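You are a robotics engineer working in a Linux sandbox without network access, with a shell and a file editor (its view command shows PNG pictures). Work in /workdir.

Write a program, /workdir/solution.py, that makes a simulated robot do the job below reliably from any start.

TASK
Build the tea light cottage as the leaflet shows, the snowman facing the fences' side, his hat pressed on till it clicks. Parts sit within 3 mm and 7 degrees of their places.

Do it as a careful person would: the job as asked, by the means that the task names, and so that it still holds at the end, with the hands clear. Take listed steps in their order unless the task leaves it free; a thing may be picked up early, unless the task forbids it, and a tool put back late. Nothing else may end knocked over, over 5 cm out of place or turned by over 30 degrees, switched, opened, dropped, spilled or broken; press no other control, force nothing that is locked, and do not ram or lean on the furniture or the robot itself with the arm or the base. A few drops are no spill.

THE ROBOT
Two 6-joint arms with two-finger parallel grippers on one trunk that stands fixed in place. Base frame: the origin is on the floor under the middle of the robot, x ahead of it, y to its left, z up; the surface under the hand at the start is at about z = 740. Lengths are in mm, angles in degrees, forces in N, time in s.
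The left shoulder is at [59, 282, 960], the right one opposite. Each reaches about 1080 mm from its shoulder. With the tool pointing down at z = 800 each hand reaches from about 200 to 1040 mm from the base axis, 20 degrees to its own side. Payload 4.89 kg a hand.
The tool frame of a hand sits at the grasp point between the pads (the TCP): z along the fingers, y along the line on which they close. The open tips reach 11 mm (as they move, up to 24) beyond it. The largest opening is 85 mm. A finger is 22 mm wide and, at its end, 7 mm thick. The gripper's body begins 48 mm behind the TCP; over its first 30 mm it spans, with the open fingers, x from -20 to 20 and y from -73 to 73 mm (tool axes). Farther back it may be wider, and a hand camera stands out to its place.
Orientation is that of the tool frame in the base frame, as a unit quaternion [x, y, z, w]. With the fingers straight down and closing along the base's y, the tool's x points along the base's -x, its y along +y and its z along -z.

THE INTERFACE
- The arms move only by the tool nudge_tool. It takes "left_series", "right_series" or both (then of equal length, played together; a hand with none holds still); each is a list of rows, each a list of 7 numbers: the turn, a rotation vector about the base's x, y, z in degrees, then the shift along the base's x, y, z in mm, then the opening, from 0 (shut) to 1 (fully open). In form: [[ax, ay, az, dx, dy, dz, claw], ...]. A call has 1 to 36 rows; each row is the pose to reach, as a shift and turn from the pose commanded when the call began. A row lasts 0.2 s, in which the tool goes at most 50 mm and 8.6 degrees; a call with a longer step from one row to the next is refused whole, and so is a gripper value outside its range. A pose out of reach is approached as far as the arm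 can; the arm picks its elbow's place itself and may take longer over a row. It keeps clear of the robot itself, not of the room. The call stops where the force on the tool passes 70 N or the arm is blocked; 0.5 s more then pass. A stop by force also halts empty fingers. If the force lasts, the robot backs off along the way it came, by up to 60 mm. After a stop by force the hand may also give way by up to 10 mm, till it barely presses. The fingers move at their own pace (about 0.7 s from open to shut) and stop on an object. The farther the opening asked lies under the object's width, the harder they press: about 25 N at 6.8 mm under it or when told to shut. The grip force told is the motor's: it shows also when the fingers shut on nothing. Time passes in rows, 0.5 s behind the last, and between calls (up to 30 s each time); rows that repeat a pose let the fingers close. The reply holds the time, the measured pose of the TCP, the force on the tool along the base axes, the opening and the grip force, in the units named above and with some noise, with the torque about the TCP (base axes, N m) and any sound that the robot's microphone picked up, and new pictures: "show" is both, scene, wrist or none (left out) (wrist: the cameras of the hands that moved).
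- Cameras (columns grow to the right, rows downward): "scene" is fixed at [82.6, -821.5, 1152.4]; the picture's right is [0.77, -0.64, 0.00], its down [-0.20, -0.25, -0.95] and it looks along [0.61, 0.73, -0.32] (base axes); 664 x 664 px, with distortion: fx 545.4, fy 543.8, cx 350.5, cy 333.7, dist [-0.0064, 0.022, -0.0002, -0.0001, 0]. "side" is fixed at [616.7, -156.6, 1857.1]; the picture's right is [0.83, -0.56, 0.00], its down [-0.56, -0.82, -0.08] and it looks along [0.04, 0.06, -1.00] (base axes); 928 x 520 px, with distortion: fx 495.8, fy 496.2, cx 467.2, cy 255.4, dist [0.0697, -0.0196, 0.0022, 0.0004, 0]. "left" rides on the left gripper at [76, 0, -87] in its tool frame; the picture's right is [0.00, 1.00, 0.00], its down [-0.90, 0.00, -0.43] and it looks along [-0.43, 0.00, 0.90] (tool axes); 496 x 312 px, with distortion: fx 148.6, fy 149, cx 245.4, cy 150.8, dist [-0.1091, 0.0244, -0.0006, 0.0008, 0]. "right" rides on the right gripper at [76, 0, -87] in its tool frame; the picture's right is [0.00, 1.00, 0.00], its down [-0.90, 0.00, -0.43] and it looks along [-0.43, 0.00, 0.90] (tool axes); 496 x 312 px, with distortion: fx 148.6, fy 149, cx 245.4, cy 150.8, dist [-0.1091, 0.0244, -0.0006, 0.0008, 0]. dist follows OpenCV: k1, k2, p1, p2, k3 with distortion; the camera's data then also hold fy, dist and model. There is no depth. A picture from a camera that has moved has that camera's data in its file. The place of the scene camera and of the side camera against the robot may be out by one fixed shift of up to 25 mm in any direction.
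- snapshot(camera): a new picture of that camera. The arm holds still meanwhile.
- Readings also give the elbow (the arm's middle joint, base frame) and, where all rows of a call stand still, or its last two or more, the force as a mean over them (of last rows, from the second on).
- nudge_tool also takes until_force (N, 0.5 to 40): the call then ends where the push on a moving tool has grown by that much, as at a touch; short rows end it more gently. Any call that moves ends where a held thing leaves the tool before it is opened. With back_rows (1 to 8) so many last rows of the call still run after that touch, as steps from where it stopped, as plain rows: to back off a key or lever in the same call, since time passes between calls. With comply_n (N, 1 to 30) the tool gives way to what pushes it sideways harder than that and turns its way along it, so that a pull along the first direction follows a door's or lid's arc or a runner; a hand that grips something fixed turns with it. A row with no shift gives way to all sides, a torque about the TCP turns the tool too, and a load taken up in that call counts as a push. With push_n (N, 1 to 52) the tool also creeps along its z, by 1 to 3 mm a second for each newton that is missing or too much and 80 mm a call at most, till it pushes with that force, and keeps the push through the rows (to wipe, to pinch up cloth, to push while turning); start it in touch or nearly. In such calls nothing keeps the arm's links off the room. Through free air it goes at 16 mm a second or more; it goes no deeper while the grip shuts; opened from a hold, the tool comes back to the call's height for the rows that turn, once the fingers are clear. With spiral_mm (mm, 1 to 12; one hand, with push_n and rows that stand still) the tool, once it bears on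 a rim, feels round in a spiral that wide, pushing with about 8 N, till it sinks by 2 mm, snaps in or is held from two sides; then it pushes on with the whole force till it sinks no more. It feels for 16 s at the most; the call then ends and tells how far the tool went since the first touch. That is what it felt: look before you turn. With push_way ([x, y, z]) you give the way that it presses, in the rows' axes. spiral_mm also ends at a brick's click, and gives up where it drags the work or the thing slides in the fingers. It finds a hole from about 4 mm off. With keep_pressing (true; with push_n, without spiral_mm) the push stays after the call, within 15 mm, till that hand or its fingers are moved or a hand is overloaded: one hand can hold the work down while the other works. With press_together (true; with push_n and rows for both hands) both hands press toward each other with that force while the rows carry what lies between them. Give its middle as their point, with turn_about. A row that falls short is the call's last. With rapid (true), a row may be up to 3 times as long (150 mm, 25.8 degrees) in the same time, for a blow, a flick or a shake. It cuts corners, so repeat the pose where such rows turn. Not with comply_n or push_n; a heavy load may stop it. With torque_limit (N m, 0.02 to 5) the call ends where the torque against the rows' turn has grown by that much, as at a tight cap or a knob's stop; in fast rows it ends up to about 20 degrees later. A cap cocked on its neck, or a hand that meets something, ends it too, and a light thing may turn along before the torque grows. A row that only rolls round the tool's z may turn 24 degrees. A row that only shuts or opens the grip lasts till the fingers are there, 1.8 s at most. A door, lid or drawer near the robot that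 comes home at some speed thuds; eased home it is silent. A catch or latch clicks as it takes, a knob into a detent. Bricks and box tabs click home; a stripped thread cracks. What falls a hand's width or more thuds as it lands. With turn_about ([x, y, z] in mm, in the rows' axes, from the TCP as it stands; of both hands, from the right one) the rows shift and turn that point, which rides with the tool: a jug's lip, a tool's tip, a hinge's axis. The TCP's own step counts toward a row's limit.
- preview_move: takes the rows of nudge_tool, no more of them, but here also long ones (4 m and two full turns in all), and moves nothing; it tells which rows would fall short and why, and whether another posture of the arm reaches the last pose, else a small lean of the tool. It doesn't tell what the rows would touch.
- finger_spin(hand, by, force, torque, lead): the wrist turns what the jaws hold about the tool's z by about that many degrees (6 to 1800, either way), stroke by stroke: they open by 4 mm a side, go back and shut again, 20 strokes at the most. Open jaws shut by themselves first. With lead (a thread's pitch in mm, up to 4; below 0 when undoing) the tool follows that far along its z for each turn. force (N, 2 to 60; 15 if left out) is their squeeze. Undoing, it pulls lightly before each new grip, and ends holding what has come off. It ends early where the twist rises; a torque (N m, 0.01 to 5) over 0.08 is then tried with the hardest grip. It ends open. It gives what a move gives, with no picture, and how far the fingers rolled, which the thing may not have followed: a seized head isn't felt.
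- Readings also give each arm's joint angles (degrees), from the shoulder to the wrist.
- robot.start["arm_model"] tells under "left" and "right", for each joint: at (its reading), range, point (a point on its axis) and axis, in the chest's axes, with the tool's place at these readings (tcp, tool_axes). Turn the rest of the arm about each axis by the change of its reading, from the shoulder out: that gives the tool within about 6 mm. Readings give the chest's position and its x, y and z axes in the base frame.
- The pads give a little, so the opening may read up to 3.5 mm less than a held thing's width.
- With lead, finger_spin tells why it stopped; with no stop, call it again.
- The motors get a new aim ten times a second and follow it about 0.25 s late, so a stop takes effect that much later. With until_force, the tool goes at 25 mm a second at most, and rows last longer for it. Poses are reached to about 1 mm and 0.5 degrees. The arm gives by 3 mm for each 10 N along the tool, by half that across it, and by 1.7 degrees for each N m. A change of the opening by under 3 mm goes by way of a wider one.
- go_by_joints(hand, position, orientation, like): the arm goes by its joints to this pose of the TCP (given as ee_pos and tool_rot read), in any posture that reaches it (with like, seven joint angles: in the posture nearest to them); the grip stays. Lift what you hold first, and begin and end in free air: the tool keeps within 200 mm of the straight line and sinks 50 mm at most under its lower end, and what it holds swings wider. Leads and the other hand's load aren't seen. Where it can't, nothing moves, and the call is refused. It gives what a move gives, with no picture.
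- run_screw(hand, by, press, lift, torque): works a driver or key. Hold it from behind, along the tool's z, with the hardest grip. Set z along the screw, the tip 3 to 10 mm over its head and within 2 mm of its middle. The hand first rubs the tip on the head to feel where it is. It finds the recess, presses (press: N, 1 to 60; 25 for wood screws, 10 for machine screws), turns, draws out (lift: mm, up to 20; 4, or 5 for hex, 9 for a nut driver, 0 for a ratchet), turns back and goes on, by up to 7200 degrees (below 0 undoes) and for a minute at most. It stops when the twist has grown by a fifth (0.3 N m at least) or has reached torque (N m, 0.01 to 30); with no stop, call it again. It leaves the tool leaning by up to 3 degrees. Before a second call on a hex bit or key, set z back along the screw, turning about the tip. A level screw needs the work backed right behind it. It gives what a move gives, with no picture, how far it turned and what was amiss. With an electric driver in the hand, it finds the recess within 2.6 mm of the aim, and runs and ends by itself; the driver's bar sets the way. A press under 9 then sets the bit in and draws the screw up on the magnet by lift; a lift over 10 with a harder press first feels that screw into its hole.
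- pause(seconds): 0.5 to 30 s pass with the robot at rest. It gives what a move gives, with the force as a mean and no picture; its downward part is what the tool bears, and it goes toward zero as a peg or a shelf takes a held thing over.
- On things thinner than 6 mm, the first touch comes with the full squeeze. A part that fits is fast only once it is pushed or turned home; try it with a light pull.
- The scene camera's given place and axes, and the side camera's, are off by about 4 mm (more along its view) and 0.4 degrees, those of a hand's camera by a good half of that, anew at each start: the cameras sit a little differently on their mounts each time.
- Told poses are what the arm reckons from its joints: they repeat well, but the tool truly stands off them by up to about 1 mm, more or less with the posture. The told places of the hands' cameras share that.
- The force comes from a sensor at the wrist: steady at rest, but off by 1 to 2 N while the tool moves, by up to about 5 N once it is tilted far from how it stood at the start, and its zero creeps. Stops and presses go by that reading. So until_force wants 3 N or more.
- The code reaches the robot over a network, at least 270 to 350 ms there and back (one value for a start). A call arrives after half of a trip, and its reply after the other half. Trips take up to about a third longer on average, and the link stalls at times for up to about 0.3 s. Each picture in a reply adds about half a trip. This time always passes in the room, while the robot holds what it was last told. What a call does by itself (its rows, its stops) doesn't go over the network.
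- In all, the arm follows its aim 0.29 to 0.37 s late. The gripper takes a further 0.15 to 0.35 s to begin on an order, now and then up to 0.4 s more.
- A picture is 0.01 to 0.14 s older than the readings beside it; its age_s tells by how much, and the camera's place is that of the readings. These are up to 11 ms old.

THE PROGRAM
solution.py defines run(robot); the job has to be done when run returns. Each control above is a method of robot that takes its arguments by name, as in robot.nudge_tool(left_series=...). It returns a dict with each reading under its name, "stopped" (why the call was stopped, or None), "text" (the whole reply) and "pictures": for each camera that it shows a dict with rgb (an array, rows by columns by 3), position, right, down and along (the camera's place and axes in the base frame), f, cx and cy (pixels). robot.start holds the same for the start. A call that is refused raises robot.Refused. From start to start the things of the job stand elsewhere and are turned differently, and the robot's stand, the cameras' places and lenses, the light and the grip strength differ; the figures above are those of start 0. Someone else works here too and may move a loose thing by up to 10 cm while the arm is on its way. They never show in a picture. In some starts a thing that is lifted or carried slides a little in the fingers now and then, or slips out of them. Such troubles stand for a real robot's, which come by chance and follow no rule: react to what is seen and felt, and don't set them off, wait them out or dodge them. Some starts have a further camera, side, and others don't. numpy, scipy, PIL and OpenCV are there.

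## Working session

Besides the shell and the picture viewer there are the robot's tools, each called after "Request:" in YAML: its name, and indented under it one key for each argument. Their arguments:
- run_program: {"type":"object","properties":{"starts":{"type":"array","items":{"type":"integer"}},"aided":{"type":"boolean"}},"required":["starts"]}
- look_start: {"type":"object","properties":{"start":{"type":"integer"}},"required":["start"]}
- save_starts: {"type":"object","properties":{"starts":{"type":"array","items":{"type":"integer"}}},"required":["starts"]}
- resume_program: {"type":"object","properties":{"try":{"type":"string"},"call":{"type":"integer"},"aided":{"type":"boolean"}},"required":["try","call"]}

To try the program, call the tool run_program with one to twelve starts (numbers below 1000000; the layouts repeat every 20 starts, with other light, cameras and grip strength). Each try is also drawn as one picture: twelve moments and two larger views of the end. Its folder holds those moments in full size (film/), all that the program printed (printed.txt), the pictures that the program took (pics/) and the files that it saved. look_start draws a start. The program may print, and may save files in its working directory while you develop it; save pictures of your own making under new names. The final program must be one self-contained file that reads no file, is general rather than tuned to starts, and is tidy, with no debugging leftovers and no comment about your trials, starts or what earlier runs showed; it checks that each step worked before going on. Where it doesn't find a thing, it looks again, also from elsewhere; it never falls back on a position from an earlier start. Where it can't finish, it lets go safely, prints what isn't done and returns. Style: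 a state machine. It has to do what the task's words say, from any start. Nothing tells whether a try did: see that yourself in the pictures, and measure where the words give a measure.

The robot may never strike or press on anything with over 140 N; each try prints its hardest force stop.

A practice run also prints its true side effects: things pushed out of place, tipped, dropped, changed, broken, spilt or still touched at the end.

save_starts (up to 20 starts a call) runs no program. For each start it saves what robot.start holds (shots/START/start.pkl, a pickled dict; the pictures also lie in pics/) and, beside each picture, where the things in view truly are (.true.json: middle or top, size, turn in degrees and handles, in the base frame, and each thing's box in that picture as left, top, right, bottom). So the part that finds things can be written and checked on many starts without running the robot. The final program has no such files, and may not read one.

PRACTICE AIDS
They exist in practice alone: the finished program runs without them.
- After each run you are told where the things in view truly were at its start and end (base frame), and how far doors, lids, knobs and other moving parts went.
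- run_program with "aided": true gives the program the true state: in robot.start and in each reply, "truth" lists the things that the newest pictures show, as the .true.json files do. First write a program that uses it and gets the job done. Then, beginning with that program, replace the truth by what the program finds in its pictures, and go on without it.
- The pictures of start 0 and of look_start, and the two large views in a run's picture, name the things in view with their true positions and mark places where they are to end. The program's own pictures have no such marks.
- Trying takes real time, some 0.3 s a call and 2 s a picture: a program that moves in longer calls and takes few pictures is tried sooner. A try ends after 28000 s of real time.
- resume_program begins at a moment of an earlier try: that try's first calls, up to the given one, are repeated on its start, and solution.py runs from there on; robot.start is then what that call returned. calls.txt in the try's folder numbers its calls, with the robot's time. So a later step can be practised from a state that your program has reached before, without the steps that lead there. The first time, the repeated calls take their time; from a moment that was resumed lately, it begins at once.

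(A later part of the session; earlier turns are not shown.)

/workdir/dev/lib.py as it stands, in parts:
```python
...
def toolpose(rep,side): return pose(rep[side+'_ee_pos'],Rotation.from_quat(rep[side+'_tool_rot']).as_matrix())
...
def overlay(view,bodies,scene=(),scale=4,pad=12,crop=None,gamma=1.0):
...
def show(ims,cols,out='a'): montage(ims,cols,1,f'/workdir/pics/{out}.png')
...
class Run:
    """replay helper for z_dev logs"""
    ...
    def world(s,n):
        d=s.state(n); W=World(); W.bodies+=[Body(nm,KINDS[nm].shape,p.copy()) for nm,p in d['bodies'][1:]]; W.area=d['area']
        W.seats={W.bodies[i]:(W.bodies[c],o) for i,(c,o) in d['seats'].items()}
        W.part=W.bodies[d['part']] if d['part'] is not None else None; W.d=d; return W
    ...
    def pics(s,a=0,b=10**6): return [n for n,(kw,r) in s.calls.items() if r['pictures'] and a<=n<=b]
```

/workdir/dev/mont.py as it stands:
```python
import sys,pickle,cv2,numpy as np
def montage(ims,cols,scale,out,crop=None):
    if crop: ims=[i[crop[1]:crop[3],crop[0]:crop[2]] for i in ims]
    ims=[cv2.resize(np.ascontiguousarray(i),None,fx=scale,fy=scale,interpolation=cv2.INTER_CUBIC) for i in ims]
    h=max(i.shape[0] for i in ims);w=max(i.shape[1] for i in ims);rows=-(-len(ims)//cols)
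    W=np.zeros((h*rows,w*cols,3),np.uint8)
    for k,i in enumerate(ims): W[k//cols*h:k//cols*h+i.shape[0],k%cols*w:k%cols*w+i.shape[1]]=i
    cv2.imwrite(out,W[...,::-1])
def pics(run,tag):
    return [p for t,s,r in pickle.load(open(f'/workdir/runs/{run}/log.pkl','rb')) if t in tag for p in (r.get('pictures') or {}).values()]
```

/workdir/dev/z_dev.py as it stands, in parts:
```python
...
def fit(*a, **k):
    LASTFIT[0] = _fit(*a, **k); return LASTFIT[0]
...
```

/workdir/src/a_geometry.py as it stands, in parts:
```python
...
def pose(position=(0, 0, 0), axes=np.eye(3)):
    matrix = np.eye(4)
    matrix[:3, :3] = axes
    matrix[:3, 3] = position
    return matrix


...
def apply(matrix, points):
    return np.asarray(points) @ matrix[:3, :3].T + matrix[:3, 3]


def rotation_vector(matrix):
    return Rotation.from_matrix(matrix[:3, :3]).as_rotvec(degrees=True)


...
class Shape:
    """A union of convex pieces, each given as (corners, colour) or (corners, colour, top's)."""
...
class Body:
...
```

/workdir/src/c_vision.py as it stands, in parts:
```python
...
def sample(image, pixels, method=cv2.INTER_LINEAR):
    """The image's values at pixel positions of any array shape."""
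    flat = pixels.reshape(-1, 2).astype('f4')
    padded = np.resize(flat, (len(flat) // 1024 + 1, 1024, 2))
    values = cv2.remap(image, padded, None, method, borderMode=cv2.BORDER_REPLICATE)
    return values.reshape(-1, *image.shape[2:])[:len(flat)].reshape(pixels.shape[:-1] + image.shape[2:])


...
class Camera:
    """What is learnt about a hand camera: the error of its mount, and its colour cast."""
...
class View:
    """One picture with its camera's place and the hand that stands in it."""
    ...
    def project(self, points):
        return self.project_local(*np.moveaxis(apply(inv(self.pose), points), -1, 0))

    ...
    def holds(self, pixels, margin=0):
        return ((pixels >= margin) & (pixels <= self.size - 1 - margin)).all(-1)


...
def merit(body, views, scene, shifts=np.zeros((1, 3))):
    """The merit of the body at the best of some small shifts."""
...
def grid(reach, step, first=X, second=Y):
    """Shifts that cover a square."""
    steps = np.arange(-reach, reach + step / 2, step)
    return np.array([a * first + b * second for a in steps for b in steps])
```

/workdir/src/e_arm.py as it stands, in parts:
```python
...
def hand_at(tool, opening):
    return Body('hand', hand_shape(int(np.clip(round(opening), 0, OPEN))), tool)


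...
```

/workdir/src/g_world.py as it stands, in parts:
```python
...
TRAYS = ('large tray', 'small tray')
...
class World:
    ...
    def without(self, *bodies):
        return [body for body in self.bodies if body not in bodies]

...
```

View /workdir/pics/a.png

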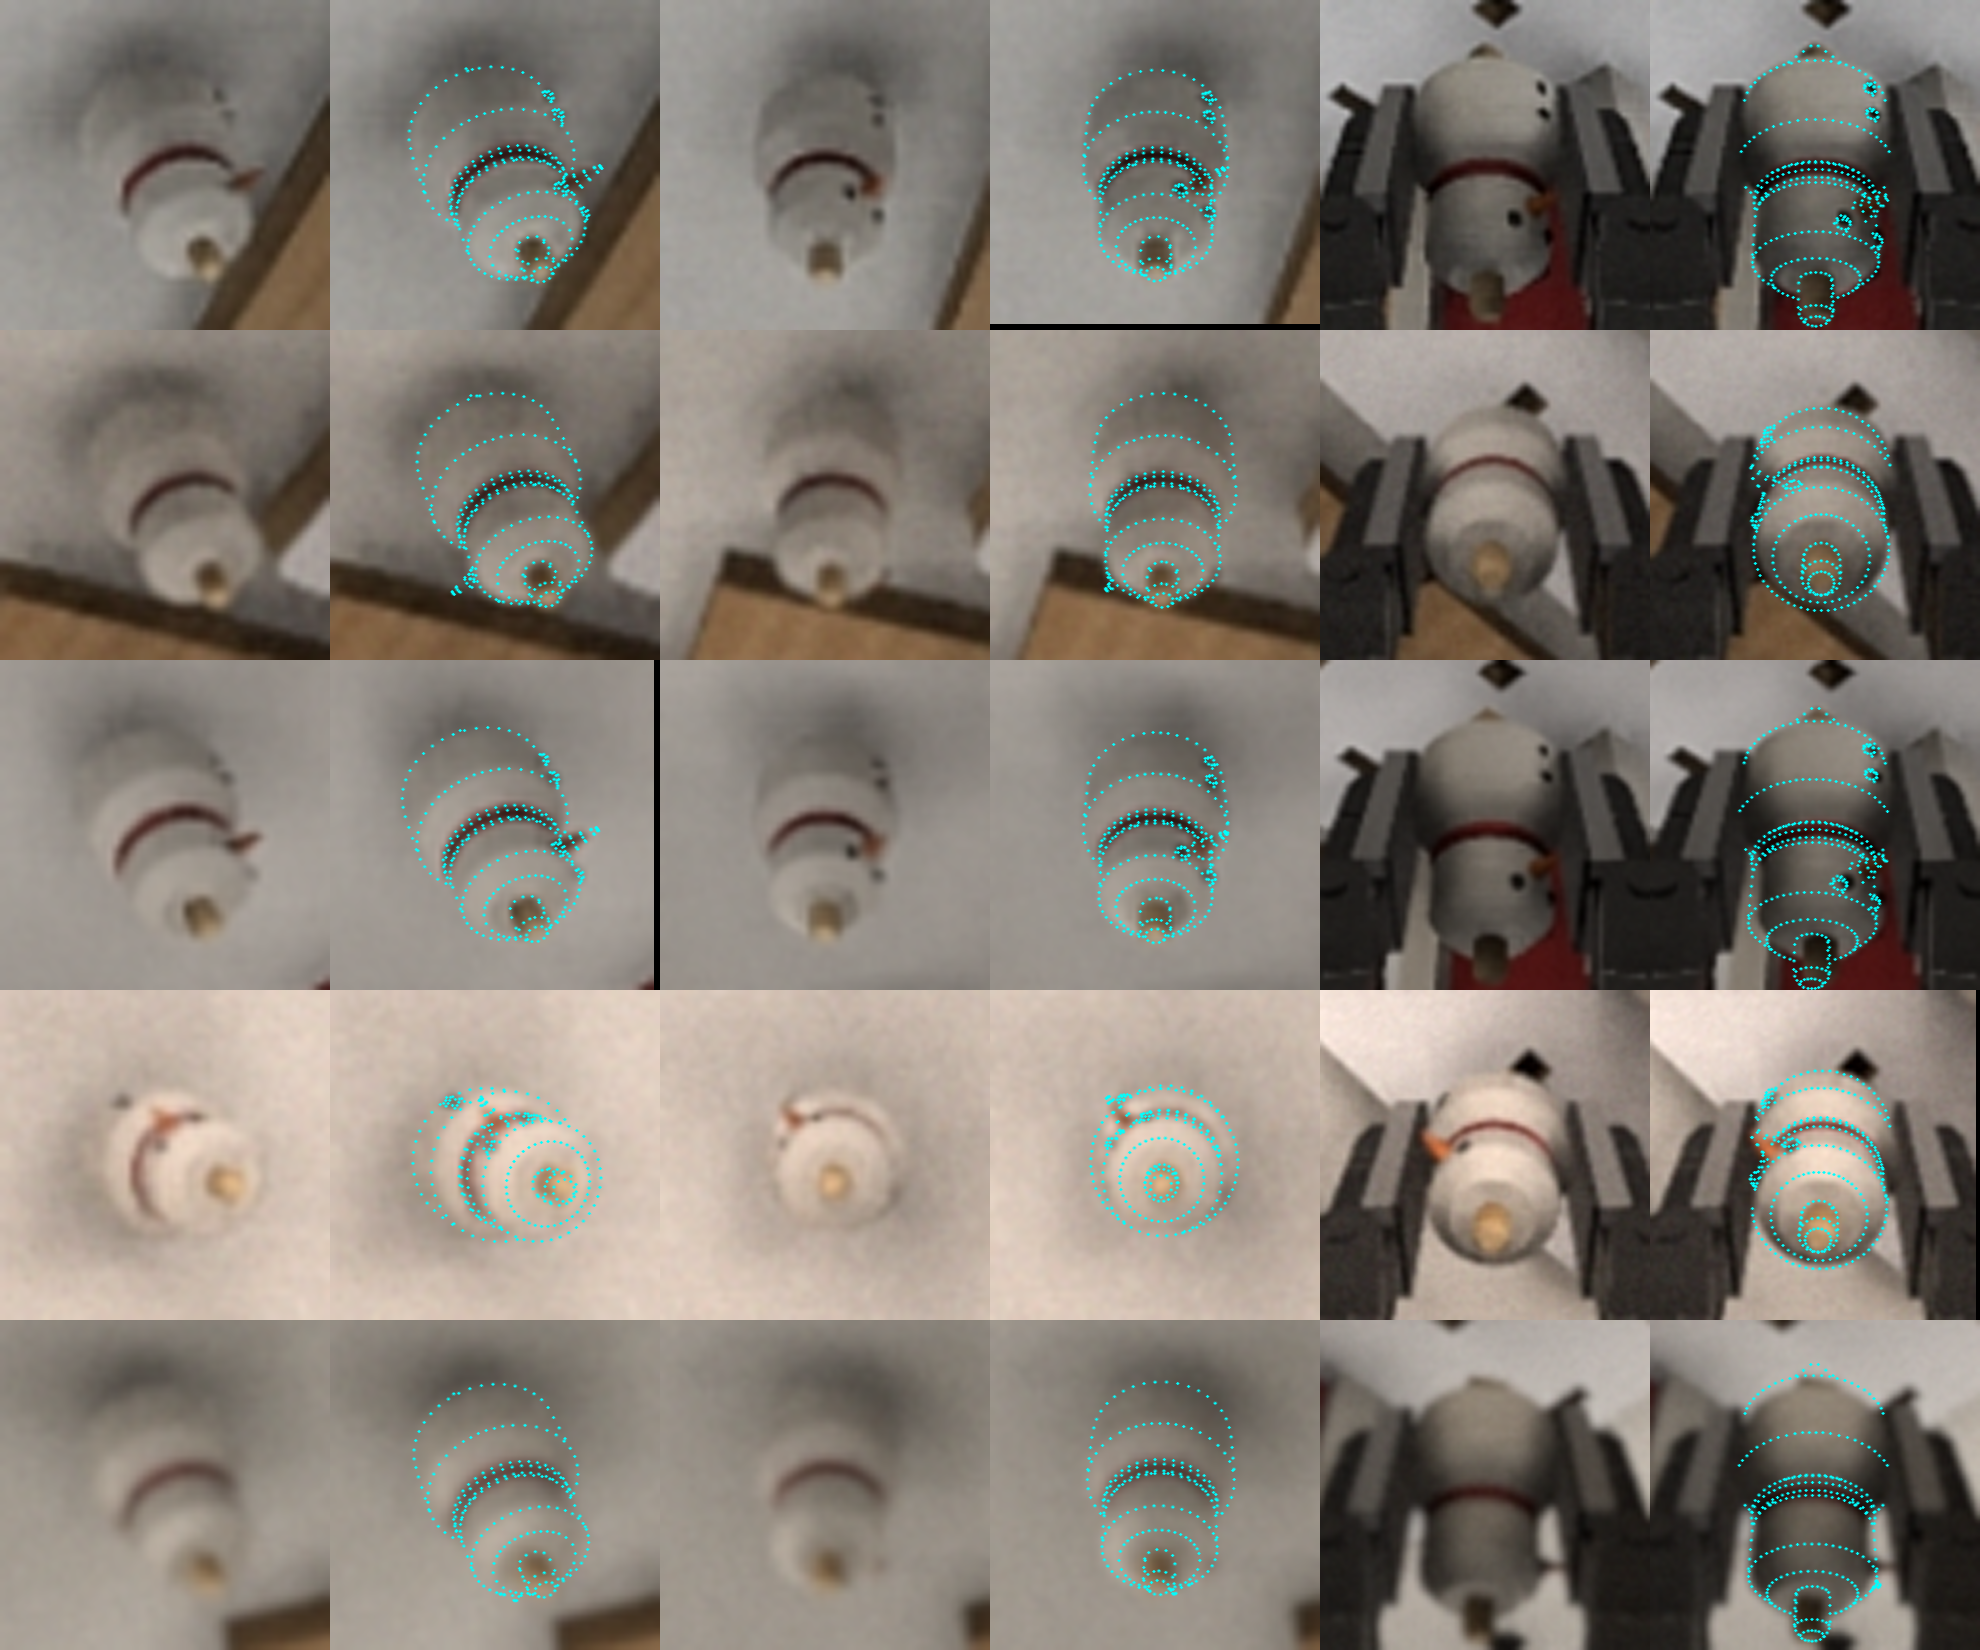

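```bash
cd /workdir/dev; export OMP_NUM_THREADS=1 OPENBLAS_NUM_THREADS=1; cat >> lib.py <<'E'
def sceneview(R,n,cam):
    kw,r=R.calls[n]; side='left' if 'left_series' in kw else 'right'; p=dict(r['pictures']['scene']); p['rgb']=cv2.imdecode(p['rgb'],1)
    v=View(p,cam,hand_at(toolpose(r,side),r[side+'_width'])); v.tool=toolpose(r,side); v.truth=r.get('truth'); return v
def scenecam(R,verbose=False):
    cam=Camera(); W=R.world(22); v=sceneview(R,2,cam)
    pts=np.array([(x,y,740) for x in range(320,900,10) for y in range(-500,400,10)],float); px=v.project(pts); c=sample(v.rgb,px[v.holds(px)]).astype(float)
    cam.white=np.median(c[(np.ptp(c,axis=1)<0.22*c.max(1))&(c.mean(1)>.7*np.percentile(c.mean(1),80))],0)
    G=[b for b in W.bodies if b.name in ('plinth',*TRAYS) or b in W.seats]
    sh=Shape([(apply(b.pose,c),*col) for b in G for c,*col in b.shape.source])
    t=time.time(); m=merit(Body('all',sh,pose()),[v],W.without(*G),grid(36,1.5,v.pose[:3,0],v.pose[:3,1]))
    cam.mount=pose(-v.pose[:3,:3].T@m.body.pose[:3,3]); q=fit(G,[v],W.bodies,np.zeros(6),reaches=(4,2.5,1.5,1.5),mount_spread=(8,8,15,.5,.5,.5))
    if verbose: print(m.share,m.body.pose[:3,3],cam.mount[:3,3],rotation_vector(cam.mount),q,time.time()-t)
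    return cam
E
cat > t29.py <<'E'
from lib import *
ims=[]
for s,ns in ((0,(46,178,246)),(1,(80,220,445)),(4,(70,123,182)),(5,(83,192,375)),(6,(46,107,162)),(7,(144,213,269))):
    R=Run(f'010_start{s}'); cam=scenecam(R,True)
    for n in ns:
        n=[k for k in R.pics(n-2,n+5) if 'scene' in R.calls[k][1]['pictures']][0]
        v=sceneview(R,n,cam); W=R.world(n); p=W.part; p.pose=v.tool@inv(W.d['grip'])
        c=v.project(p.middle); r=50; crop=tuple(int(x) for x in (c[0]-r,c[1]-r,c[0]+r,c[1]+r))
        ims.append(cv2.resize(v.rgb[crop[1]:crop[3],crop[0]:crop[2]],(330,330),interpolation=cv2.INTER_CUBIC))
        ims.append(overlay(v,[p],W.bodies,scale=330,crop=crop))
show(ims,6)
E
python3 t29.py
```

```text
Traceback (most recent call last):
  File "/workdir/dev/t29.py", line 4, in <module>
    R=Run(f'010_start{s}'); cam=scenecam(R,True)
                                ~~~~~~~~^^^^^^^^
  File "/workdir/dev/lib.py", line 89, in scenecam
    cam=Camera(); W=R.world(22); v=sceneview(R,2,cam)
                                   ~~~~~~~~~^^^^^^^^^
  File "/workdir/dev/lib.py", line 86, in sceneview
    kw,r=R.calls[n]; side='left' if 'left_series' in kw else 'right'; p=dict(r['pictures']['scene']); p['rgb']=cv2.imdecode(p['rgb'],1)
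                                                                             ~~~~~~~~~~~~~^^^^^^^^^
KeyError: 'scene'
```

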